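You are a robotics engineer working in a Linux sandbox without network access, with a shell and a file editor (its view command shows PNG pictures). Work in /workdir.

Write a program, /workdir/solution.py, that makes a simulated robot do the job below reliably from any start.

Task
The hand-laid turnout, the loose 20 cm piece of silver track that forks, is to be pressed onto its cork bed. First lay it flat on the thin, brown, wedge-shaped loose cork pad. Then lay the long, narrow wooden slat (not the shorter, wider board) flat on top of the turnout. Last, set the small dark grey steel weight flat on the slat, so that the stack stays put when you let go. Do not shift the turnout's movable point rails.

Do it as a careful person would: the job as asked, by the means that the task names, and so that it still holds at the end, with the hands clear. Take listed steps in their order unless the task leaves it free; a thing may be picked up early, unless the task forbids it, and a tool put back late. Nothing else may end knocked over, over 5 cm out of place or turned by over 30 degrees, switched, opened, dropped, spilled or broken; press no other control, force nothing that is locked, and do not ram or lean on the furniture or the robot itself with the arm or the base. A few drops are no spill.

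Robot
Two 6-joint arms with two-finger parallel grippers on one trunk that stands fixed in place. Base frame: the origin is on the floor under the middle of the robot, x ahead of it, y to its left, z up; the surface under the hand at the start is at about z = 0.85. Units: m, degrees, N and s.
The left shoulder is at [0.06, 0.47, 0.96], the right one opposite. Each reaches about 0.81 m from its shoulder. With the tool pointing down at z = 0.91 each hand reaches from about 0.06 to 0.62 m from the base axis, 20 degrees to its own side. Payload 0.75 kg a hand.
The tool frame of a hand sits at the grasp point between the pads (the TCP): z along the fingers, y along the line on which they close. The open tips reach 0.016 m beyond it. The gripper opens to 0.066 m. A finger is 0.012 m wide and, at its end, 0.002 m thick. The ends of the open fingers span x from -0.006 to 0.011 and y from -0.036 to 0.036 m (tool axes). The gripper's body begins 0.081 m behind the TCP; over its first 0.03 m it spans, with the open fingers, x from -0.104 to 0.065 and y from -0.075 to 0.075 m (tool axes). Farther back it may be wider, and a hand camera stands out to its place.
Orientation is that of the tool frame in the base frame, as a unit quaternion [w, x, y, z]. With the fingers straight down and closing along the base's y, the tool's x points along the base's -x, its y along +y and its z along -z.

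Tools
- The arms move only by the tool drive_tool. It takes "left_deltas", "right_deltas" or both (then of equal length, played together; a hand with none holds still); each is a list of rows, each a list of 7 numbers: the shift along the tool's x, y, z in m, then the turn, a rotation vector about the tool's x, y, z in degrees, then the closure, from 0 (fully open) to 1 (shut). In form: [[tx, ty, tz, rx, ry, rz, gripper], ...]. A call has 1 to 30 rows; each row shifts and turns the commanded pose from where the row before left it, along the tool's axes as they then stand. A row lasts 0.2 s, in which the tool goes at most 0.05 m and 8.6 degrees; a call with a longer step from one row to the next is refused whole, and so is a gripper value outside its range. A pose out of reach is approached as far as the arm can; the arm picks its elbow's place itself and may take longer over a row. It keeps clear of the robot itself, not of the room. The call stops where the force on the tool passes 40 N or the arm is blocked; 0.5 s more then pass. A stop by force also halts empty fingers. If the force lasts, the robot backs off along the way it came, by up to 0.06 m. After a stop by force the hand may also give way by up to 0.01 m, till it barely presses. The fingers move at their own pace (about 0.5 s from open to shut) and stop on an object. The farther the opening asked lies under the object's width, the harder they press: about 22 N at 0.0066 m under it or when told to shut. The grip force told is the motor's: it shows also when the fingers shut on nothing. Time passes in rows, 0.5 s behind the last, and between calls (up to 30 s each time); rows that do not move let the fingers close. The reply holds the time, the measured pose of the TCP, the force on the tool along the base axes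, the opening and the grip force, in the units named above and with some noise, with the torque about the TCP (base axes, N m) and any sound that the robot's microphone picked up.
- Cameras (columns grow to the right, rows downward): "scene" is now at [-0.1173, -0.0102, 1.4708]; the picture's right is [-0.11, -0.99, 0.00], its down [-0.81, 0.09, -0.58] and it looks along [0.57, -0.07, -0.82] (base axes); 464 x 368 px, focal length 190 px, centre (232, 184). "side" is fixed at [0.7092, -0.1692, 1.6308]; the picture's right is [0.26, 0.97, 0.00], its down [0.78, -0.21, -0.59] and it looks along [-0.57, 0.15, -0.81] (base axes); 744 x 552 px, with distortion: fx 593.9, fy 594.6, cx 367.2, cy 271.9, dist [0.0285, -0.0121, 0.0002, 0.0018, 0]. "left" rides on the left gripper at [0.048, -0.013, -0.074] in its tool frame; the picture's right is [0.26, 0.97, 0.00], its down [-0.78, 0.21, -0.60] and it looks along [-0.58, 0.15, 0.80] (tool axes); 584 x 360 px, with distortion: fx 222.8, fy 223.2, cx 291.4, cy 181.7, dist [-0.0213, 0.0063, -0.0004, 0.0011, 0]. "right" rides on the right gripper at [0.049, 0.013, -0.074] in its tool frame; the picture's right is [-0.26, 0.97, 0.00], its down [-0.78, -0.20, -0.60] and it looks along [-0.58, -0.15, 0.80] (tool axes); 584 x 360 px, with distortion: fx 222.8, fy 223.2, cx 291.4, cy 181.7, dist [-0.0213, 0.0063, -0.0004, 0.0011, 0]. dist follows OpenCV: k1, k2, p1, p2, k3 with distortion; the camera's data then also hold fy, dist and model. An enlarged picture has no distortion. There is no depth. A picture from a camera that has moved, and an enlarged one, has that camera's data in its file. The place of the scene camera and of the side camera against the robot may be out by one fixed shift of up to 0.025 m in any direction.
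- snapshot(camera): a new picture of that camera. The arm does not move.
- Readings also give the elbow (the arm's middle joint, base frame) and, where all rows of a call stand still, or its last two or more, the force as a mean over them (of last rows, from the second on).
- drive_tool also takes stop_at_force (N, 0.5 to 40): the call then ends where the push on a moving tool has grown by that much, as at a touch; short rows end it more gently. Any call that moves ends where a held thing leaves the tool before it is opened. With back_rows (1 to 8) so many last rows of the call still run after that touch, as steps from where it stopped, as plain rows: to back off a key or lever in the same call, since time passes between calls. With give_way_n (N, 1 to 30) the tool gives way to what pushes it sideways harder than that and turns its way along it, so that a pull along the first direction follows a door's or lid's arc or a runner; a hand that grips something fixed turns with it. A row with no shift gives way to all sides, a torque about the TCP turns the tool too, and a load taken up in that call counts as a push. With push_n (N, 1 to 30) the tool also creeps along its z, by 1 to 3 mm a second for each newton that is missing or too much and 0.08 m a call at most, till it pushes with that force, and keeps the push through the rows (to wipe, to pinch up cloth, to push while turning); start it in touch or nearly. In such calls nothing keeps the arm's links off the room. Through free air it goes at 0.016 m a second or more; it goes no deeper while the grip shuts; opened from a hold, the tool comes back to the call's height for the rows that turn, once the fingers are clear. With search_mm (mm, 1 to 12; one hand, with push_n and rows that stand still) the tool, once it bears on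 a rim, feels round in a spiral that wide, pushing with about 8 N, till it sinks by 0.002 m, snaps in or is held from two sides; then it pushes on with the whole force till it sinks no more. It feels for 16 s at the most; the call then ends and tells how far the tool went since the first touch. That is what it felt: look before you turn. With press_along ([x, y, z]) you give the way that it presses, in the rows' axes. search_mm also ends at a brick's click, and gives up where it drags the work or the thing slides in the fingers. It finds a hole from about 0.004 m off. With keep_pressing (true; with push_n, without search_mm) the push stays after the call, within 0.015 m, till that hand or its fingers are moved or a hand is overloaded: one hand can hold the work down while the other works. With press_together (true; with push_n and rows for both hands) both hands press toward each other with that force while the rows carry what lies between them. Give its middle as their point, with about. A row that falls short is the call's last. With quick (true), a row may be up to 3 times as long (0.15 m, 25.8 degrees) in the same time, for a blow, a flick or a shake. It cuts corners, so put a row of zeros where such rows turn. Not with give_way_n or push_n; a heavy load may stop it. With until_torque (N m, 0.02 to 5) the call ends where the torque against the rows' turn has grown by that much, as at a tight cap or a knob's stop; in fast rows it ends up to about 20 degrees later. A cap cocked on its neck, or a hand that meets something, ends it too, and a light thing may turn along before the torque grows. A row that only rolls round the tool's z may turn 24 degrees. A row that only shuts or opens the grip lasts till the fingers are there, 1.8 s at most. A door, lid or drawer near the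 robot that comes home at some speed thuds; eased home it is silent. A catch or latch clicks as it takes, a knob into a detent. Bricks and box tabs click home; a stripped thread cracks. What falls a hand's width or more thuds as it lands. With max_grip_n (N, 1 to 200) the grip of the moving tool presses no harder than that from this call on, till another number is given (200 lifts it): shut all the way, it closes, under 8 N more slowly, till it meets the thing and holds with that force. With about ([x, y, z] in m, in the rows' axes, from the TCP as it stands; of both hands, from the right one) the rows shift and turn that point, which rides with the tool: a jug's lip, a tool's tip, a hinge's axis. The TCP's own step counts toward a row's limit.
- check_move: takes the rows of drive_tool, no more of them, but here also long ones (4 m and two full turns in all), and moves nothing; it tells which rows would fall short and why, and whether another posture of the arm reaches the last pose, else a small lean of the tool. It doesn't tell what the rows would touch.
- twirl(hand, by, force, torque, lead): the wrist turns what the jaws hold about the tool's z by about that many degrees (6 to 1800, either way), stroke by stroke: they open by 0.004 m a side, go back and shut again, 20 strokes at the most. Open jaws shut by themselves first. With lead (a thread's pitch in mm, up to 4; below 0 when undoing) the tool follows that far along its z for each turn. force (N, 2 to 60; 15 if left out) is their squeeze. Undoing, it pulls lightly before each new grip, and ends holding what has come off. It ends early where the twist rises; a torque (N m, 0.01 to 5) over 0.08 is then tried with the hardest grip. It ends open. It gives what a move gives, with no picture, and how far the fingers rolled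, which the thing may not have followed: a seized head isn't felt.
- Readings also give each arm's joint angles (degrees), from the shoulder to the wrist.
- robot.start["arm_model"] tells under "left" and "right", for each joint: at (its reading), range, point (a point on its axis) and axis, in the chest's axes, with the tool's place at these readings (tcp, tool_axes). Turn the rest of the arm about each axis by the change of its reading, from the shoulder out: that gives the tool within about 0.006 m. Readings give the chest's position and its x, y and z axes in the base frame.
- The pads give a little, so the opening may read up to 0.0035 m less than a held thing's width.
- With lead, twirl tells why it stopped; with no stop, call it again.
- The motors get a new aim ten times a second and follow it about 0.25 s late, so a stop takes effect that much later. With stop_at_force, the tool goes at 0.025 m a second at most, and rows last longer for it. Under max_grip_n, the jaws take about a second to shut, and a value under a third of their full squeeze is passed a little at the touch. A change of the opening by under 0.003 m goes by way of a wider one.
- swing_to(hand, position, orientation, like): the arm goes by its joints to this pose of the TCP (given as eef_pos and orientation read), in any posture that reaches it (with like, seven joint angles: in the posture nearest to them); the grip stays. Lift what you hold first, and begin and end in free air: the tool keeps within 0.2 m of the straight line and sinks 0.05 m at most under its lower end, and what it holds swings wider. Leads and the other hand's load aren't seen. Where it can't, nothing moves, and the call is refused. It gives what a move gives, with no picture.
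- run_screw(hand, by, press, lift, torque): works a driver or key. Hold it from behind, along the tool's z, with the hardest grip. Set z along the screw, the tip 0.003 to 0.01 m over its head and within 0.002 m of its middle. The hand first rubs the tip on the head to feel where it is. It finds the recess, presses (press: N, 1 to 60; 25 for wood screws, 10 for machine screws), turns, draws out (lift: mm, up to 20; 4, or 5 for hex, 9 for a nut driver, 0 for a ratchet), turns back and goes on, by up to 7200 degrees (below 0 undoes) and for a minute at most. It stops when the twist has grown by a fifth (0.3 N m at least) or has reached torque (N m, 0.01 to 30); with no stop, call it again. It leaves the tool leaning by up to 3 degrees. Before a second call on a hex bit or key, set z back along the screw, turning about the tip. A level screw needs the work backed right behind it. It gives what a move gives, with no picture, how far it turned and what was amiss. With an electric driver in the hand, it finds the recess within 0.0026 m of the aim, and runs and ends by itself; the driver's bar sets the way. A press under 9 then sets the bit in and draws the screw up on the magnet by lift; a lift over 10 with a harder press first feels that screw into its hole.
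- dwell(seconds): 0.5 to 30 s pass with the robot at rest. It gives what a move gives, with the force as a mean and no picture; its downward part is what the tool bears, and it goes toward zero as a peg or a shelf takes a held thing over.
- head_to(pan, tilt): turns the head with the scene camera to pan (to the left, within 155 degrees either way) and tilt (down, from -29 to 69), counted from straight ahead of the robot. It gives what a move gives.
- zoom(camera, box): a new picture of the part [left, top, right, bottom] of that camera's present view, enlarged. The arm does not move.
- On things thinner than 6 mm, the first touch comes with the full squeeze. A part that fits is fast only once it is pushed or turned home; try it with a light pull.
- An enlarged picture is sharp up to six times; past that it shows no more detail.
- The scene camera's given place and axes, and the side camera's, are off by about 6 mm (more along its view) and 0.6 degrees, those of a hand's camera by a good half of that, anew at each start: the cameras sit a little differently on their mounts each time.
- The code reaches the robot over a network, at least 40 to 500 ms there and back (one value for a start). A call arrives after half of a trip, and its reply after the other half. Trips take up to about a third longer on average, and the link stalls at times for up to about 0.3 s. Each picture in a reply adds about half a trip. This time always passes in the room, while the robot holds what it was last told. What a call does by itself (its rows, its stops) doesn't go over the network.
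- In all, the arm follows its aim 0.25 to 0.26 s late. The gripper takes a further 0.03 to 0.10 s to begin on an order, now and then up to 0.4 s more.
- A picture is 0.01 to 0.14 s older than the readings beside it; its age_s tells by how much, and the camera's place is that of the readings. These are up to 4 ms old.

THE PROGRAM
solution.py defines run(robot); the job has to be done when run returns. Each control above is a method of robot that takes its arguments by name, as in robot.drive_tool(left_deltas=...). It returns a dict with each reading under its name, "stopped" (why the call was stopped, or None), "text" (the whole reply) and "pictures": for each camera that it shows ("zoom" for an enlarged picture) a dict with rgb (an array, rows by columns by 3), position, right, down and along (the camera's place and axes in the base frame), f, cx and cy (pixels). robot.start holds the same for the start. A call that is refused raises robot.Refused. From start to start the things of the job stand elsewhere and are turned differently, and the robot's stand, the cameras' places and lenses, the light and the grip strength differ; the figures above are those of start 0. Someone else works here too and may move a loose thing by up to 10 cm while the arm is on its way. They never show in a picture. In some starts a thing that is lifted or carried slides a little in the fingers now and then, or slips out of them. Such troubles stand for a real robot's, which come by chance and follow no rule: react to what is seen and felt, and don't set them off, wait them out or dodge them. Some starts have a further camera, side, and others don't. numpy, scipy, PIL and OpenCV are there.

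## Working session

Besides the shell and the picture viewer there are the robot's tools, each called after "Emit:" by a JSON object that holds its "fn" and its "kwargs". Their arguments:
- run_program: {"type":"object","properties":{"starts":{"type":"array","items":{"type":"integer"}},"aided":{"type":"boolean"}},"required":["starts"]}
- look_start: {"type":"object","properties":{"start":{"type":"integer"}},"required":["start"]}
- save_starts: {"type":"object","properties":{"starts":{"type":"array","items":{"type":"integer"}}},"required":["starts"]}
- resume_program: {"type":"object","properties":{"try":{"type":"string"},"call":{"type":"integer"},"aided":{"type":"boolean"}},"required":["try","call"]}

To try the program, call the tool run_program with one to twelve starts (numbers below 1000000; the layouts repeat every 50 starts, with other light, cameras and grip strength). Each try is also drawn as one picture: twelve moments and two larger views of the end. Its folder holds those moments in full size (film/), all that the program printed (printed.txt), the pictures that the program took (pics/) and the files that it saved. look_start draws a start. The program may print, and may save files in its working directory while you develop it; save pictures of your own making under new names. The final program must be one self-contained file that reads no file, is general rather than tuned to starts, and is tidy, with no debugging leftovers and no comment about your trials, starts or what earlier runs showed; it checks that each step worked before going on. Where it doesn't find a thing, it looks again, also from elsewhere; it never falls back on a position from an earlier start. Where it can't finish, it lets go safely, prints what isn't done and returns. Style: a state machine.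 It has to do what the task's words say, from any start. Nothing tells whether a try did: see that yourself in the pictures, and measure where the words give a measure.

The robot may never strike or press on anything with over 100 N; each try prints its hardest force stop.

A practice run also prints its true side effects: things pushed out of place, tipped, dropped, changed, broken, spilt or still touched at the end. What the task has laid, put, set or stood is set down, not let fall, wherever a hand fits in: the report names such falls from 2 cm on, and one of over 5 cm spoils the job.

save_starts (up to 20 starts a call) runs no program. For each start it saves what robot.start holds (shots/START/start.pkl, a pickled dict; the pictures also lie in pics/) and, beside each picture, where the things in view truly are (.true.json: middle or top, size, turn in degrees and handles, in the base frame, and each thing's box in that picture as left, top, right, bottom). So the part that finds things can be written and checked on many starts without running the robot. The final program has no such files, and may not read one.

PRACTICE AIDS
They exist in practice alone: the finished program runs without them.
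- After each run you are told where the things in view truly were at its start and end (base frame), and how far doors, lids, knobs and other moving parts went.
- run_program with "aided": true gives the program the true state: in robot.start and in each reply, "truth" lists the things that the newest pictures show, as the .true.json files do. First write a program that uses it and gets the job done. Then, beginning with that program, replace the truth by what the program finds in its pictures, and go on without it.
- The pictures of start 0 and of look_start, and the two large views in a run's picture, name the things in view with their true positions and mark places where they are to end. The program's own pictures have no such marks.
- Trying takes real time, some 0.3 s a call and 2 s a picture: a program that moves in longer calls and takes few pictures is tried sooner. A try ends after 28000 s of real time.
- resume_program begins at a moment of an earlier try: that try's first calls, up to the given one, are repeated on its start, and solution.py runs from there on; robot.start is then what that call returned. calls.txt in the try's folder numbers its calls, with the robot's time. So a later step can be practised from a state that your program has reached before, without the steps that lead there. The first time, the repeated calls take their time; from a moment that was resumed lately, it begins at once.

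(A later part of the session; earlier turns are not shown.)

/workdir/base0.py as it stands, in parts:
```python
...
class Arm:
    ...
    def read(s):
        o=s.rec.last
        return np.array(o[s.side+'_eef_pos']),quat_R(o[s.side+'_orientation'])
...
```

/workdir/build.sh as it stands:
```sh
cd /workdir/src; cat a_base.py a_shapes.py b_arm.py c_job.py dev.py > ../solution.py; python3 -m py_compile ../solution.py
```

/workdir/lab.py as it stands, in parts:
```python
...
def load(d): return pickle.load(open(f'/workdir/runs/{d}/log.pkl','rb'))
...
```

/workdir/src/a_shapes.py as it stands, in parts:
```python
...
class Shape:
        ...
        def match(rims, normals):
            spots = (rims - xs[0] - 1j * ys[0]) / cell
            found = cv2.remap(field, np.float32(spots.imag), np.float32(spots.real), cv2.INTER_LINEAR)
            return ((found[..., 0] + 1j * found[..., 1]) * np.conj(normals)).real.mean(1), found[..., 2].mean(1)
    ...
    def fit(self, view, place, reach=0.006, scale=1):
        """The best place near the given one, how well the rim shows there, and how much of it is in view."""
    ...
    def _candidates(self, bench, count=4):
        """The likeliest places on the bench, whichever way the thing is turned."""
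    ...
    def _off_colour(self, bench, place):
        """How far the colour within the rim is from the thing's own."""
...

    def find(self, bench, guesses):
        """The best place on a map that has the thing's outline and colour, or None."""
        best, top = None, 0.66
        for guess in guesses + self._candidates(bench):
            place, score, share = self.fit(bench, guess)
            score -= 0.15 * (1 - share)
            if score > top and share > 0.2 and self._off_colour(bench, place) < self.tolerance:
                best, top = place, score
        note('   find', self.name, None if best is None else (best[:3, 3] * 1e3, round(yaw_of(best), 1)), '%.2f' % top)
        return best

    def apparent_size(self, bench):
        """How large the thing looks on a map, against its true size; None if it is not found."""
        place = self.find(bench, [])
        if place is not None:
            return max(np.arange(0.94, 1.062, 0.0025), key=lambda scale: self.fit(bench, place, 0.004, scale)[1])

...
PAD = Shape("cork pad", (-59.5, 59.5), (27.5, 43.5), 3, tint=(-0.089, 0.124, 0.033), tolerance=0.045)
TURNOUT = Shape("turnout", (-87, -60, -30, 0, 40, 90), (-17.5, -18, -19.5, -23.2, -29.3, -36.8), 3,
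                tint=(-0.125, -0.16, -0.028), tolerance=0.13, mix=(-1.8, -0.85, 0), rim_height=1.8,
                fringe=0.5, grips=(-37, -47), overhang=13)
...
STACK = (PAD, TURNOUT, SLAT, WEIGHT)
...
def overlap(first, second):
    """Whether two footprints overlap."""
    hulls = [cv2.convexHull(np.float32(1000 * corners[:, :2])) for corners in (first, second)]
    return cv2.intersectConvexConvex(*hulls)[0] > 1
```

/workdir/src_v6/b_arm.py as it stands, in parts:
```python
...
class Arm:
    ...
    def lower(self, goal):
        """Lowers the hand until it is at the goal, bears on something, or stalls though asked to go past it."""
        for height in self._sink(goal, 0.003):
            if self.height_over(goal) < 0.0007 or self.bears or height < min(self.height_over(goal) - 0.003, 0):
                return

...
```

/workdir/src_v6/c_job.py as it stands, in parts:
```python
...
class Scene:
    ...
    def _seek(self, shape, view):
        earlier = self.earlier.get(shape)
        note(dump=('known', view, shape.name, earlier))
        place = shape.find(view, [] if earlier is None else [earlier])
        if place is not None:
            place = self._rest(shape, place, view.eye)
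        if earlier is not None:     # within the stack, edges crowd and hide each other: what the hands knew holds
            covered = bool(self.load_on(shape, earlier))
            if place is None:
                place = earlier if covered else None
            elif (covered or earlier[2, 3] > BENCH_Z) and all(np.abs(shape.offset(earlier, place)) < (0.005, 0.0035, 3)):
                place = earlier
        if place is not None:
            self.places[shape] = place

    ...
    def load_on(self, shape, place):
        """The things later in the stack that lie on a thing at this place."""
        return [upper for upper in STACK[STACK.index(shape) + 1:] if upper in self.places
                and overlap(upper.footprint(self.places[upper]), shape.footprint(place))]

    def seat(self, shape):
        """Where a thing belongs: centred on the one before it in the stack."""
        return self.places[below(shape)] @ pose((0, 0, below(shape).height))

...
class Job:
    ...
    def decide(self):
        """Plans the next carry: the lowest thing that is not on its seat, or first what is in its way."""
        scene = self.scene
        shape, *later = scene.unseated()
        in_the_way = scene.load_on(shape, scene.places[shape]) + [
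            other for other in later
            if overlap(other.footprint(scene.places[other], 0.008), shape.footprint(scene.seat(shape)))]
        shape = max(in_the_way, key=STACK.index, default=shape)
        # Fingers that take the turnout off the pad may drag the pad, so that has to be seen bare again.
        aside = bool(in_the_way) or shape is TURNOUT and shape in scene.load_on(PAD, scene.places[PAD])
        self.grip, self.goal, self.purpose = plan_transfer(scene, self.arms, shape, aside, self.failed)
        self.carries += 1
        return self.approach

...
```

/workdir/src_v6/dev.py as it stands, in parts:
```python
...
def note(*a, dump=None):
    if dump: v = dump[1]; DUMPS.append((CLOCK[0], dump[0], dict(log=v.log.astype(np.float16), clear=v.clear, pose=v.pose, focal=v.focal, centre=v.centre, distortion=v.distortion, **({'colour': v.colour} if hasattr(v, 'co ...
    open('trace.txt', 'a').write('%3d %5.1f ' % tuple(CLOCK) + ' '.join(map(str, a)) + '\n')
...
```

View /workdir/v/a.png

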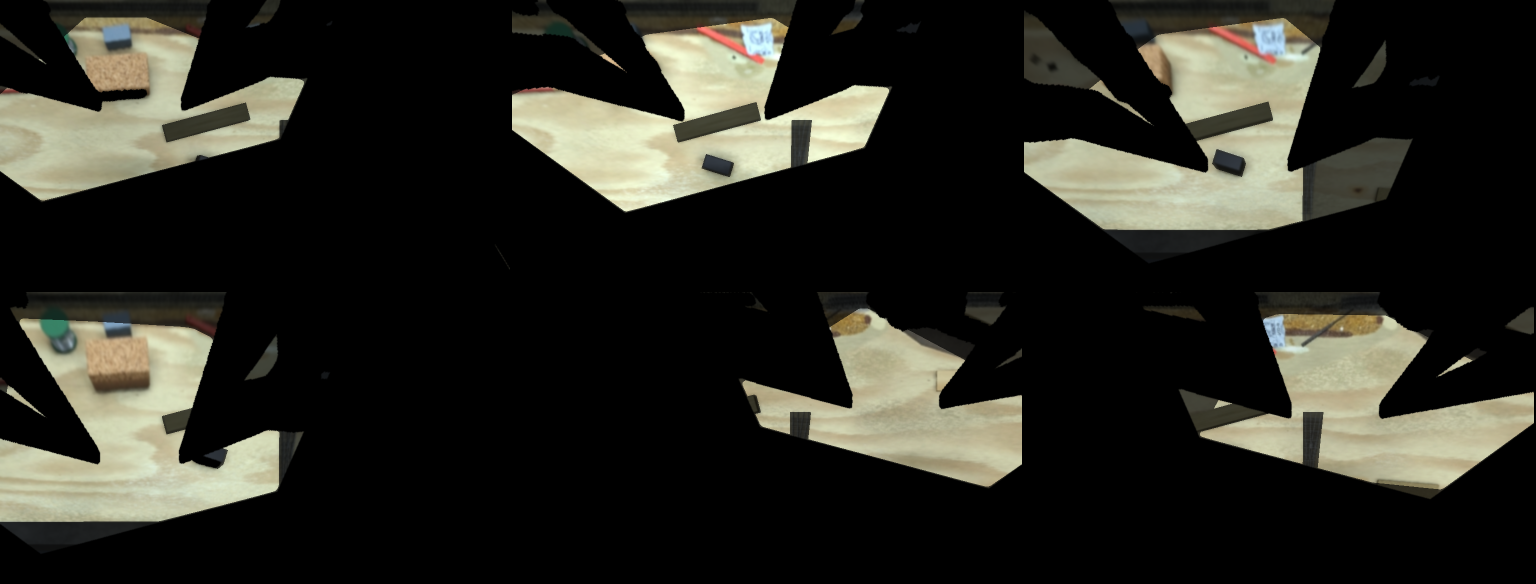

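```bash
cd /workdir; python3 - <<'E'
p='src/a_shapes.py'; s=open(p).read()
old=s[s.index("    def find(self, bench, guesses):"):s.index("        note('   find'")]
new='''    def find(self, bench, expected=None):
        """The best place on a map that has the thing's outline and colour, or None.

        Where the thing is expected, less of its outline has to be in view.
        """
        best, top = None, 0.66
        for guess in ([] if expected is None else [expected]) + self._candidates(bench):
            place, score, share = self.fit(bench, guess)
            score -= 0.15 * (1 - share)
            in_view = share > (0.2 if guess is expected else 0.55)
            if score > top and in_view and self._off_colour(bench, place) < self.tolerance:
                best, top = place, score
'''
s=s.replace(old,new).replace("self.find(bench, [])","self.find(bench)")
open(p,'w').write(s)
p='src/c_job.py'; s=open(p).read()
s=s.replace("shape.find(view, [] if earlier is None else [earlier])","shape.find(view, earlier)")
open(p,'w').write(s)
E
sh build.sh; grep -v "down \|look \|settle\|rub \|pinch\|squeeze" runs/017_start67/trace.txt | sed -n '/^19[0-9]/,$p' | cut -c1-170 | head -120; cat t47.py
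```

```text
190 344.4    landed [-0.91 -0.19  0.43] [0.09 0.02 0.11]
190 344.4 let_go
193 350.0 survey
195 350.0    find weight (array([386.9 , -18.25, 850.  ]), np.float64(-5.3)) 0.91
195 350.0    find slat (array([379.15, 147.55, 850.  ]), np.float64(62.5)) 0.86
195 350.0    find turnout None 0.66
195 350.0    find cork pad None 0.66
195 350.0 look_around
197 356.9    find turnout None 0.66
197 356.9    find cork pad None 0.66
199 362.3    find turnout (array([ 460.91, -213.37,  853.  ]), np.float64(-70.1)) 0.73
199 362.3    find cork pad None 0.66
201 368.0 decide
201 368.0 PLAN slat left offset 0.0 flip 0 pitch 0 spot [ 0.3  -0.01  0.85] -75 cost 9.7
201 368.0 approach
203 376.1    confirm slat [-0.45  0.52 -0.05] score 0.84 share 0.74
205 380.3    confirm slat [ 0.83  0.82 -0.26] score 0.83 share 0.73
206 382.7 grasp
215 394.8    grasped [1.02 0.76 0.71] [ 0.04 -0.25  0.11]
217 396.7 transport
217 396.7    way 0.18 direct 0.18 0j 0.5
217 396.7    travel [44, 44, 44]
221 407.4 set_down
224 411.1    landed [0.33 1.11 0.51] [0.24 0.02 0.04]
224 411.1 let_go
227 416.7 survey
229 416.7    find weight (array([386.9 , -18.25, 850.  ]), np.float64(-5.3)) 0.91
229 416.7    find slat (array([301.02,  -7.69, 850.  ]), np.float64(-75.0)) 0.87
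229 416.7    find turnout None 0.66
229 416.7    find cork pad None 0.66
229 416.7 look_around
231 423.9    find turnout None 0.66
231 423.9    find cork pad None 0.66
233 430.7    find turnout (array([ 460.48, -212.41,  853.  ]), np.float64(-70.2)) 0.70
233 430.7    find cork pad None 0.66
235 438.6 decide
235 438.6 PLAN slat right offset 0.0 flip 180 pitch 0 seat [ 0.46 -0.21  0.86] -70 cost 0.5
235 438.6 approach
237 443.9    confirm slat [-0.53 -0.6   0.1 ] score 0.91 share 0.78
239 448.2    confirm slat [-0.98 -0.83 -0.26] score 0.90 share 0.75
245 456.9 grasp
251 465.0    grasped [-0.64  0.31  0.11] [-0.09  0.13  0.29]
253 467.0 transport
253 467.0    way 0.30 direct 0.30 0j 0.5
253 467.0    way 0.27 direct 0.27 0j 0.5
253 467.0    way 0.27 direct 0.27 0j 0.5
253 467.0    travel [28, 28, 27]
255 472.6    confirm turnout [ 3.07 -2.1  -0.47] score 0.69 share 0.52
255 472.6    way 0.05 direct 0.05 0j 0.5
255 472.6    travel [31, 31, 30]
256 476.4 TROUBLE right arm: stopped in row 6 (right hand): the held thing left the tool; the commanded pose is now the measured one
256 476.4 recover
256 476.4 let_go
259 482.5 survey
261 482.5    find weight (array([386.9 , -18.25, 850.  ]), np.float64(-5.3)) 0.91
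261 482.5    find slat (array([ 494.31, -198.66,  850.  ]), np.float64(117.7)) 0.74
261 482.5    find turnout None 0.66
261 482.5    find cork pad None 0.66
261 482.5 look_around
263 490.1    find turnout None 0.66
263 490.1    find cork pad None 0.66
265 496.9    find turnout None 0.66
265 496.9    find cork pad None 0.66
267 503.3    find turnout None 0.66
267 503.3    find cork pad None 0.66
269 509.7    find turnout None 0.66
269 509.7    find cork pad None 0.66
272 518.2    find turnout None 0.66
272 518.2    find cork pad None 0.66
274 525.2    find turnout (array([ 460.83, -214.93,  853.  ]), np.float64(-69.8)) 0.74
274 525.2    find cork pad None 0.66
275 532.5 decide
275 532.5 PLAN slat right offset 0.0 flip 0 pitch 0 seat [ 0.46 -0.21  0.86] 110 cost 11.6
275 532.5 approach
277 542.8    confirm slat [6.15 2.62 0.67] score 0.90 share 0.80
279 546.9    confirm slat [ 7.42 -0.23 -0.26] score 0.88 share 0.78
280 549.7 grasp
287 558.7    grasped [2.6  1.77 3.99] [ 0.52 -0.75 -0.17]
289 560.7 transport
289 560.7    way 0.09 direct 0.09 0j 0.5
289 560.7    way 0.03 direct 0.03 0j 0.5
289 560.7    way 0.09 direct 0.09 0j 0.5
289 560.7    travel [30, 30, 30]
290 563.9 TROUBLE right arm: stopped in row 4 (right hand): the held thing left the tool; the commanded pose is now the measured one
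290 563.9 recover
290 563.9 let_go
293 570.3 survey
295 570.3    find weight (array([386.9 , -18.25, 850.  ]), np.float64(-5.3)) 0.91
295 570.3    find slat (array([ 497.05, -195.63,  850.  ]), np.float64(116.2)) 0.84
295 570.3    find turnout None 0.66
295 570.3    find cork pad None 0.66
295 570.3 look_around
297 577.9    find turnout None 0.66
297 577.9    find cork pad None 0.66
299 584.9    find turnout None 0.66
299 584.9    find cork pad None 0.66
301 591.7    find turnout None 0.66
301 591.7    find cork pad None 0.66
303 598.6    find turnout None 0.66
303 598.6    find cork pad None 0.66
306 607.6    find turnout (array([ 464.05, -215.97,  850.  ]), np.float64(-67.9)) 0.69
306 607.6    find cork pad None 0.66
307 614.5 decide
307 614.5 PLAN slat right offset 0.0 flip 0 pitch -8 seat [ 0.46 -0.21  0.86] 110 cost 12.6
307 614.5 approach
309 624.6    confirm slat [1.5  0.98 0.05] score 0.90 share 0.84
311 628.8    confirm slat [ 1.05  0.83 -0.26] score 0.89 share 0.76
312 631.7 grasp
324 647.7    grasped [0.13 0.07 0.07] [-0.25  0.13  0.07]
326 649.6 transport
326 649.6    way 0.10 direct 0.10 0j 0.5
326 649.6    way 0.03 direct 0.03 0j 0.5
326 649.6    way 0.10 direct 0.10 0j 0.5
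326 649.6    travel [30, 30, 30]
328 653.7    confirm turnout [2.48 6.45 4.45] score 0.77 share 0.63
328 653.7    way 0.06 direct 0.06 0j 0.5
328 653.7    travel [30, 30, 30]
332 661.5 set_down
334 663.7    landed [-1.38  0.16  2.98] [-0.06  0.25 -0.14]
334 663.7 let_go
import sys,pickle,numpy as np
L=pickle.load(open(f'runs/{sys.argv[1]}/log.pkl','rb'))
last=None
for i,(n,k,o) in enumerate(L):
    tt={t['name']:t for t in o.get('truth') or []}
    if tt:
        s=' '.join('%s %s %.1f'%(nm[:5],np.round(1e3*np.array(tt[nm]['centre']),1),tt[nm].get('yaw',0)) for nm in ('hand-laid turnout','cork turnout pad','wooden slat','steel gluing weight') if nm in tt)
        s+=' blades %s bar %s'%(tt.get('point blades',{}).get('now'),tt.get('throw bar',{}).get('now'))
        if s!=last: print(i,n,k.get('camera'),'%.0f'%o.get('t',0),s)
        last=s
```

```bash
cd /workdir; for r in 012 013 015 016 017; do python3 sm.py $r | cut -c1-330; done
```

```text
012_start0 calls 299 carries 10 T(2 -6.3 -3 z854) S(-350 -126.9 -6 z852) W(126 -141.3 -18 z860) padmove 4 blades 0.1/0.3 | 23 right arm: stopped in row 9 (right hand): the held thing lef; 32 the turnout is not where it was; 293 right arm: stopped in row 1 (right hand): the held thing lef | regfail 0 
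012_start2 calls 200 carries 6 T(0 0.0 2 z854) S(2 -2.1 0 z858) W(-4 -2.4 0 z870) padmove 1 blades 0.0/0.0 | 97 the right hand finds nothing to land on | regfail 0 
012_start5 calls 143 carries 9 T(1 4.2 5 z854) S(-2 -0.5 0 z858) W(-109 243.2 12 z860) padmove 6 blades 0.0/0.0 | 10 the turnout is not where it was; 114 the slat is not where it was; 121 the slat is not where it was; 128 the slat is not where it was; 135 the slat is not where it was; 142 the slat is not where it was | regfail 0
012_start6 calls 142 carries 5 T(1 -0.1 -1 z854) S(2 2.6 -1 z858) W(-2 -1.8 -3 z870) padmove 1 blades 0.0/0.0 | 10 the turnout is not where it was | regfail 0 
012_start7 calls 314 carries 10 T(-1 5.4 0 z854) S(3 -0.2 1 z858) W(-106 -141.7 46 z860) padmove 6 blades 0.0/0.0 | 10 the turnout is not where it was | regfail 0 
012_start9 calls 46 carries 6 T(88 23.4 -91 z851) S(-66 299.9 89 z852) W(111 -106.3 13 z860) padmove 0 blades 0.0/0.0 | 10 the turnout is not where it was; 17 the turnout is not where it was; 24 the turnout is not where it was; 31 the turnout is not where it was; 38 the turnout is not where it was; 45 the turnout is not where it
013_start0 calls 144 carries 4 T(7 -0.3 -1 z854) S(0 -1.9 0 z858) W(-1 0.6 0 z870) padmove 1 blades 0.1/0.2 |  | regfail 0 
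013_start1 calls 386 carries 12 T(-1 1.2 0 z854) S(-1 -0.3 -1 z858) W(168 -51.0 22 z860) padmove 1 blades 0.0/0.0 | 58 left arm: stopped in row 1 (left hand): the held thing left ; 148 the slat is not where it was; 183 the slat is not where it was; 214 the slat is not where it was; 247 the slat is not where it was; 277 the slat 
013_start3 calls 101 carries 3 T(1 2.0 0 z854) S(-3 1.4 -1 z858) W(1 0.2 0 z870) padmove 3 blades 0.0/0.0 |  | regfail 0 
013_start4 calls 364 carries 10 T(6 0.0 0 z854) S(327 123.1 48 z852) W(-156 46.3 -55 z860) padmove 1 blades 0.0/0.0 | 25 the turnout is not properly between the fingers; 85 left arm: stopped in row 3 (left hand): the force on the too; 125 left arm: stopped in row 3 (left hand): the force on the too; 162 left arm: stopped in row 
013_start5 calls 132 carries 4 T(2 -0.7 0 z854) S(-6 0.1 0 z858) W(3 1.4 0 z870) padmove 2 blades 0.0/0.0 |  | regfail 0 
013_start7 calls 162 carries 5 T(2 0.5 0 z854) S(-4 -0.3 0 z858) W(0 -0.0 0 z870) padmove 0 blades 0.0/0.0 |  | regfail 0 
013_start8 calls 184 carries 6 T(3 1.0 0 z854) S(-2 -1.2 0 z858) W(-1 -1.0 0 z870) padmove 0 blades 0.0/0.0 | 12 the turnout is not where it was | regfail 0 
013_start9 calls 173 carries 6 T(7 1.1 0 z854) S(-2 1.6 -1 z858) W(-0 1.0 0 z870) padmove 0 blades 0.0/0.0 | 12 the turnout is not where it was | regfail 0 
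013_start10 calls 251 carries 9 T(2 0.9 0 z854) S(-5 0.5 4 z858) W(3 -0.5 -1 z870) padmove 81 blades 0.0/0.1 | 28 the cork pad is not where it was; 54 right arm: stopped in row 10 (right hand): the held thing le; 95 the slat is not where it was; 152 right arm: stopped in row 7 (right hand): the held thing lef | regfail 0 
013_start11 calls 181 carries 6 T(2 1.8 0 z854) S(-2 1.0 1 z858) W(-0 -1.0 -1 z870) padmove 3 blades 0.0/0.0 | 12 the turnout is not where it was | regfail 0 
013_start12 calls 229 carries 8 T(4 0.2 -1 z854) S(1 1.9 0 z858) W(-1 -0.1 0 z870) padmove 1 blades 0.0/0.0 | 60 left arm: stopped in row 13 (left hand): the held thing left; 83 left arm: stopped in row 8 (left hand): the held thing left ; 107 right arm: stopped in row 1 (right hand): the held thing lef; 195 right arm: stopped i
013_start13 calls 164 carries 5 T(5 0.2 -1 z854) S(-3 0.3 0 z858) W(-1 0.6 0 z870) padmove 1 blades 0.0/0.0 |  | regfail 0 
015_start1 calls 192 carries 6 T(-0 1.6 1 z854) S(-0 -3.1 2 z858) W(-11 -0.1 0 z870) padmove 3 blades 0.0/0.0 | 154 right arm: stopped in row 10 (right hand): the held thing le | regfail 0 
015_start4 calls 203 carries 6 T(3 0.2 0 z854) S(-2 -0.7 0 z858) W(-0 -1.4 0 z870) padmove 0 blades -0.0/0.0 |  | regfail 0 
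015_start10 calls 244 carries 7 T(3 -0.5 1 z854) S(-3 1.4 2 z858) W(1 -0.8 0 z870) padmove 3 blades 0.0/0.0 | 26 left arm: stopped in row 1 (left hand): the held thing left  | regfail 0 
015_start16 calls 220 carries 7 T(2 0.5 0 z854) S(-2 0.5 -1 z858) W(0 0.0 0 z870) padmove 0 blades 0.0/0.0 | 47 the turnout is not where it was | regfail 0 
015_start20 calls 207 carries 7 T(9 1.3 0 z854) S(-4 -0.9 1 z858) W(-3 -0.0 0 z870) padmove 2 blades 0.0/0.0 | 21 right arm: stopped in row 6 (right hand): the held thing lef; 45 right arm: stopped in row 9 (right hand): the held thing lef | regfail 0 
015_start21 calls 143 carries 5 T(2 0.7 0 z854) S(-2 -0.5 0 z858) W(0 -0.0 0 z870) padmove 1 blades 0.0/0.0 | 12 the turnout is not where it was | regfail 0 
015_start23 calls 166 carries 5 T(0 3.0 1 z854) S(8 -2.5 0 z858) W(0 -0.0 -1 z870) padmove 0 blades 0.0/0.0 |  | regfail 0 
015_start24 calls 182 carries 6 T(14 2.1 0 z854) S(2 1.8 1 z858) W(-1 1.3 0 z870) padmove 1 blades 0.0/0.0 | 45 the slat is not where it was | regfail 0 
015_start26 calls 166 carries 5 T(4 0.8 0 z854) S(-1 -0.3 0 z858) W(3 0.9 0 z870) padmove 0 blades -0.0/0.0 |  | regfail 0 
015_start28 calls 147 carries 4 T(5 3.1 -1 z854) S(1 -1.5 2 z858) W(2 -1.6 0 z870) padmove 3 blades 0.0/0.0 |  | regfail 0 
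016_start2 calls 177 carries 5 T(6 -0.3 0 z854) S(-2 0.5 -1 z858) W(-2 0.7 1 z870) padmove 1 blades 0.6/0.6 | 135 left arm: stopped in row 8 (left hand): the held thing left  | regfail 0 
016_start6 calls 223 carries 8 T(4 0.5 0 z854) S(-2 0.1 0 z858) W(3 0.6 0 z870) padmove 0 blades 0.0/0.0 | 57 left arm: stopped in row 7 (left hand): the held thing left ; 110 right arm: stopped in row 10 (right hand): the held thing le; 163 right arm: stopped in row 9 (right hand): the held thing lef; 186 right arm: stopped in 
016_start14 calls 185 carries 6 T(4 2.4 0 z854) S(-3 -0.4 0 z858) W(2 1.2 0 z870) padmove 0 blades 0.0/0.0 | 12 the turnout is not where it was | regfail 0 
016_start15 calls 299 carries 10 T(5 -3.2 -4 z854) S(-1 1.7 0 z858) W(-1 -0.0 0 z870) padmove 7 blades 0.0/0.0 | 12 the turnout is not where it was; 33 right arm: stopped in row 14 (right hand): the held thing le; 60 right arm: stopped in row 6 (right hand): the held thing lef | regfail 0 
016_start17 calls 151 carries 5 T(4 -0.2 0 z854) S(-5 -1.0 0 z858) W(-1 0.4 0 z870) padmove 0 blades 0.0/0.0 | 54 left arm: stopped in row 8 (left hand): the held thing left  | regfail 0 
016_start18 calls 167 carries 6 T(3 -0.0 -1 z854) S(-2 0.4 1 z858) W(-1 -0.8 0 z870) padmove 1 blades 0.0/0.0 | 12 the turnout is not where it was; 69 left arm: stopped in row 17 (left hand): the held thing left | regfail 0 
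016_start19 calls 205 carries 7 T(3 2.1 0 z854) S(-2 -3.6 0 z858) W(-1 -0.7 0 z870) padmove 3 blades 0.0/0.0 | 47 the slat is not where it was; 71 left arm: stopped in row 12 (left hand): the held thing left | regfail 0 
016_start22 calls 111 carries 4 T(4 1.4 -2 z854) S(3 -1.0 0 z858) W(0 0.0 0 z870) padmove 4 blades 0.0/0.0 | 12 the turnout is not where it was | regfail 0 
016_start25 calls 154 carries 4 T(2 -0.4 0 z854) S(-2 -2.2 0 z858) W(-1 -0.7 0 z870) padmove 1 blades 0.0/0.0 |  | regfail 0 
016_start27 calls 204 carries 6 T(-4 -0.4 0 z854) S(0 -1.2 1 z858) W(-2 -0.2 0 z870) padmove 5 blades 0.0/0.0 |  | regfail 0 
016_start29 calls 165 carries 5 T(4 0.6 0 z854) S(-2 1.4 0 z858) W(1 0.2 0 z870) padmove 1 blades 0.0/0.0 | 61 left arm: stopped in row 8 (left hand): the held thing left  | regfail 0 
017_start52 calls 299 carries 9 T(0 1.0 1 z854) S(-2 -0.5 0 z858) W(1 0.1 -1 z870) padmove 4 blades 0.0/0.0 | 26 the turnout is not where it was; 161 INJECT; 162 INJECT | regfail 0 
017_start67 calls 368 carries 10 T(4 7.0 3 z854) S(-6 -4.3 -1 z858) W(-4 -0.6 0 z870) padmove 4 blades 0.0/0.0 | 182 INJECT; 183 INJECT; 256 right arm: stopped in row 6 (right hand): the held thing lef; 290 right arm: stopped in row 4 (right hand): the held thing lef | regfail 0 
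017_start75 calls 340 carries 10 T(-0 -1.0 0 z854) S(1 -0.2 0 z858) W(0 1.4 0 z870) padmove 3 blades -0.0/0.0 | 74 right arm: stopped in row 6 (right hand): the held thing lef; 160 right arm: stopped in row 6 (right hand): the held thing lef; 221 INJECT; 222 INJECT | regfail 0 
017_start77 calls 354 carries 10 T(1 0.1 0 z854) S(-1 -0.3 2 z858) W(2 0.1 0 z870) padmove 6 blades 0.0/0.0 | 112 the turnout is not properly between the fingers; 203 INJECT; 204 INJECT | regfail 0 
```

```bash
cd /workdir; python3 - <<'E'
p='src/c_job.py'; s=open(p).read()
s=s.replace('''    def seat(self, shape):
        """Where a thing belongs''','''    def touches_stack(self, shape):
        """Whether a thing lies on or against one that is lower in the stack."""
        footprint = shape.footprint(self.places[shape], 0.005)
        return any(overlap(footprint, lower.footprint(self.places[lower])) for lower in STACK[:STACK.index(shape)])

    def seat(self, shape):
        """Where a thing belongs''')
s=s.replace('''        # Fingers that take the turnout off the pad may drag the pad, so that has to be seen bare again.
        aside = bool(in_the_way) or shape is TURNOUT and shape in scene.load_on(PAD, scene.places[PAD])
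''','''        # Fingers that take a thing off the stack may drag what is under it, so that has to be seen bare again.
        aside = bool(in_the_way) or scene.touches_stack(shape)
''')
open(p,'w').write(s)
E
sh build.sh; awk '$1>=52 && $1<=76' runs/017_start75/trace.txt | cut -c1-160; echo; awk '$1>=140 && $1<=161' runs/017_start75/trace.txt | cut -c1-160; echo;  awk '$1>=92 && $1<=113' runs/017_start77/trace.txt | cut -c1-160
```

```text
 54 102.2 survey
 56 102.2    find weight (array([336.27,  -5.17, 850.  ]), np.float64(107.9)) 0.91
 56 102.2    find slat (array([367.3, 101.9, 850. ]), np.float64(1.5)) 0.81
 56 102.2    find turnout (array([350.71, -81.97, 850.  ]), np.float64(-0.0)) 0.84
 56 102.2    find cork pad (array([ 436.57, -233.56,  850.  ]), np.float64(139.2)) 0.86
 56 102.2 decide
 56 102.2 PLAN turnout right offset -0.037 flip 0 pitch 0 seat [ 0.44 -0.23  0.85] 139 cost 1.5
 56 102.2 approach
 58 109.9    look [0.17 0.34 0.31] [ 0.02 -0.07 -0.28] False
 58 109.9    confirm turnout [-0.38 -0.08  0.04] score 0.84 share 1.00
 60 113.4    look [0.32 0.42 0.15] [-0.01  0.14  0.12] False
 60 113.4    confirm turnout [-0.9   0.07 -0.04] score 0.84 share 1.00
 60 113.4    settle [  0.71  -1.04 -15.14] [-0.11 -0.32  0.35]
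 61 116.1    settle [-1.05 -0.75 -8.58] [-0.12  0.13  0.12]
 61 116.1 grasp
 62 117.3    down 5.7 [-0.64 -0.29  4.84] [-0.22 -0.03 -0.23]
 63 118.5    down 2.9 [ 0.92 -1.17  4.23] [-0.1  -0.14 -0.22]
 64 119.7    down 1.9 [ 0.91 -1.57  2.54] [-0.1  -0.13 -0.11]
 65 121.0    rub 0.0 -0.0
 66 122.1    down 0.9 [1.53 0.85 2.63] [ 0.13 -0.36  0.12]
 67 123.4    rub 0.1 0.4
 68 124.6    down -0.1 [0.4  0.43 0.83] [ 0.24 -0.12  0.01]
 69 125.4    rub 0.1 -0.0
 70 126.4    down -1.1 [ 0.2   0.23 -0.44] [ 0.12 -0.01  0.01]
 71 127.8    rub 2.1 1.1
 72 129.6    pinch 7 18.9 7.3
 73 130.6    squeeze 18.2 23.4
 73 130.6    grasped [ 0.09 -0.17 -0.55] [ 0.12 -0.01  0.01]
 74 133.3 TROUBLE right arm: stopped in row 6 (right hand): the held thing left the tool; the commanded pose is now the measured one
 74 133.3 recover
 74 133.3 let_go

140 242.7    down 2.6 [0.16 0.08 2.27] [ 0.1  -0.12 -0.12]
141 243.8    down 1.3 [-0.62 -0.33  0.61] [-0.18  0.18 -0.12]
141 243.8    landed [-0.62 -0.3   0.66] [-0.18  0.18 -0.12]
141 243.8 let_go
144 249.6 survey
146 249.6    find weight (array([336.27,  -5.17, 850.  ]), np.float64(107.9)) 0.90
146 249.6    find slat (array([367.3, 101.9, 850. ]), np.float64(1.5)) 0.81
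146 249.6    find turnout (array([ 466.67, -165.15,  850.  ]), np.float64(149.8)) 0.87
146 249.6    find cork pad (array([ 439.68, -233.28,  850.  ]), np.float64(139.8)) 0.86
146 249.6 decide
146 249.6 PLAN turnout right offset -0.037 flip 180 pitch 0 seat [ 0.44 -0.23  0.85] 140 cost 0.3
146 249.6 approach
148 256.9    look [ 0.23 -0.03 -0.78] [-0.01 -0.   -0.06] False
148 256.9    confirm turnout [-0.37 -0.3  -0.04] score 0.87 share 0.57
150 260.9    look [-0.27 -0.15  0.63] [ 0.03  0.02 -0.03] False
150 260.9    confirm turnout [-0.22 -0.38 -0.04] score 0.87 share 0.55
150 260.9    settle [ -0.22  -0.44 -13.16] [ 0.21  0.04 -0.16]
151 263.6    settle [-0.79  0.14 -9.04] [ 0.02  0.2  -0.03]
151 263.6 grasp
152 264.8    down 6.0 [ 0.37 -0.52  5.57] [ 0.09  0.25 -0.3 ]
153 266.0    down 3.6 [-0.12  0.17  3.28] [-0.05  0.16 -0.08]
154 267.0    down 2.1 [0.27 0.38 0.28] [ 0.01 -0.09 -0.07]
155 268.4    rub 0.0 0.2
156 269.4    down -1.1 [ 0.06  0.69 -1.03] [ 0.15 -0.   -0.07]
157 270.7    rub 1.0 0.4
158 272.3    pinch 7 19.6 4.8
159 273.1    squeeze 18.4 25.8
159 273.1    grasped [ 0.26  0.98 -1.04] [ 0.07 -0.34 -0.18]
160 275.7 TROUBLE right arm: stopped in row 6 (right hand): the held thing left the tool; the commanded pose is now the measured one
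160 275.7 recover
160 275.7 let_go

 92 176.2    look [-0.05  0.04 -0.15] [ 0.1  -0.16  0.03] False
 92 176.2    confirm turnout [ 0.9  -0.38 -0.13] score 0.86 share 1.00
 92 176.2    settle [ -1.    -0.28 -15.42] [ 0.05  0.26 -0.01]
 93 179.5    settle [  0.05  -0.73 -10.02] [ 0.    0.35 -0.13]
 93 179.5 grasp
 94 180.9    down 6.7 [ 0.75 -0.41  7.54] [ 0.14 -0.21 -0.22]
 95 182.3    down 4.5 [-0.74  0.11  5.53] [ 0.13 -0.04 -0.15]
 96 183.7    down 3.0 [-0.42  0.19  3.83] [ 0.12 -0.05 -0.16]
 97 184.9    down 2.0 [-0.34  0.48  1.9 ] [-0.05 -0.05 -0.26]
 98 186.3    rub 0.1 0.2
 99 187.6    down 0.0 [-0.52  0.29  0.48] [-0.13  0.19 -0.26]
100 189.0    rub 0.7 0.1
101 190.2    down -1.0 [0.39 0.44 0.59] [-0.05 -0.05 -0.18]
102 191.7    rub 0.0 -0.1
103 193.0    down -2.0 [1.42 0.58 0.42] [ 0.11 -0.38 -0.28]
104 194.7    rub 0.4 0.5
105 196.2    down -3.0 [2.18 1.15 0.56] [ 0.35 -0.47 -0.28]
106 197.2    rub 0.5 0.5
107 198.8    down -4.0 [2.25 0.93 0.24] [ 0.27 -0.71 -0.13]
108 200.3    rub 0.8 0.8
109 206.1    pinch 7 25.8 5.7
110 207.0    pinch 7 25.8 5.3
111 208.0    pinch 11 25.7 9.6
112 209.5    pinch 16 24.9 14.3
112 209.5 TROUBLE the turnout is not properly between the fingers
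112 209.5 recover
112 209.5 let_go
```

```bash
cd /workdir; python3 - <<'E'
import pickle,re,glob,numpy as np
for d in sorted(glob.glob('runs/01[2-7]_start*')):
    L=pickle.load(open(d+'/log.pkl','rb')); T=open(d+'/trace.txt').read().splitlines()
    state={}; cur=None; plan=None
    for l in T:
        m=re.match(r'\s*(\d+)\s+[\d.]+ (.*)',l)
        if not m: continue
        if m[2].startswith('PLAN'): plan=m[2].split()
        if re.fullmatch(r'\w+',m[2]): cur=m[2]
        if 'left the tool' in m[2]:
            i=int(m[1]); n,k,o=L[i]; side=plan[2]; rows=k[side+'_deltas']
            print(d[5:],i,cur,plan[1],'pitch',plan[8],re.search(r'row (\d+)',m[2])[1],'of',len(rows),'width %.1f'%(1e3*o[side+'_gripper_width']),'prev width %.1f force %.0f'%tuple(next((1e3*x[2][side+'_gripper_width'],x[2][side+'_grasp_force']) for x in L[i-1::-1] if side+'_gripper_width' in x[2])),'z %.0f'%(1e3*o[side+'_eef_pos'][2]), (re.search(r'sound.*',o['text']) or [''])[0][:60])
E
```

```text
012_start0 23 carry turnout pitch 0 9 of 17 width 0.0 prev width 18.3 force 22 z 895 
012_start0 293 carry turnout pitch 0 1 of 3 width 0.1 prev width 0.1 force 0 z 900 
013_start1 58 set_down slat pitch 0 1 of 3 width 0.0 prev width 29.7 force 28 z 870 
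013_start10 54 transport turnout pitch 16 10 of 11 width 0.0 prev width 17.9 force 29 z 896 
013_start10 152 transport slat pitch 0 7 of 10 width 0.0 prev width 30.9 force 31 z 886 
013_start12 60 transport slat pitch 0 13 of 15 width 0.0 prev width 30.7 force 31 z 899 
013_start12 83 transport slat pitch 0 8 of 8 width 0.3 prev width 30.6 force 32 z 901 
013_start12 107 transport slat pitch 16 1 of 19 width 0.0 prev width 30.8 force 31 z 889 
013_start12 195 transport weight pitch 0 11 of 17 width 0.0 prev width 24.5 force 32 z 893 
015_start1 154 transport weight pitch 0 10 of 10 width 0.0 prev width 24.6 force 32 z 892 
015_start10 26 transport turnout pitch 0 1 of 5 width 0.3 prev width 19.0 force 0 z 889 
015_start20 21 grasp turnout pitch 0 6 of 6 width 0.0 prev width 18.2 force 30 z 891 
015_start20 45 transport turnout pitch 0 9 of 14 width 0.0 prev width 18.3 force 33 z 896 
016_start15 33 transport turnout pitch 0 14 of 14 width 0.0 prev width 18.4 force 20 z 896 
016_start15 60 transport turnout pitch 0 6 of 6 width 0.0 prev width 18.5 force 18 z 893 
016_start17 54 transport slat pitch 0 8 of 13 width 0.0 prev width 30.7 force 32 z 903 
016_start18 69 transport slat pitch 0 17 of 17 width 0.0 prev width 31.1 force 32 z 900 
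016_start19 71 transport slat pitch 0 12 of 17 width 0.0 prev width 30.7 force 26 z 911 
016_start2 135 transport weight pitch 0 8 of 8 width 0.0 prev width 24.4 force 32 z 893 
016_start29 61 transport slat pitch 8 8 of 19 width 0.1 prev width 31.0 force 31 z 913 
016_start6 57 transport slat pitch 8 7 of 15 width 0.0 prev width 30.8 force 27 z 905 
016_start6 110 transport slat pitch 0 10 of 14 width 0.3 prev width 30.7 force 26 z 896 
016_start6 163 transport weight pitch 16 9 of 18 width 0.0 prev width 24.6 force 27 z 908 
016_start6 186 transport weight pitch 16 18 of 18 width 0.0 prev width 24.2 force 28 z 897 
017_start67 256 transport slat pitch 0 6 of 6 width 0.0 prev width 30.6 force 32 z 897 
017_start67 290 transport slat pitch 0 4 of 8 width 0.0 prev width 30.8 force 32 z 907 
017_start75 74 grasp turnout pitch 0 6 of 6 width 0.0 prev width 18.2 force 23 z 891 
017_start75 160 grasp turnout pitch 0 6 of 6 width 0.0 prev width 18.4 force 26 z 892 
```

```bash
cd /workdir; sh build.sh; grep -c INJECT solution.py
```

```text
0
```

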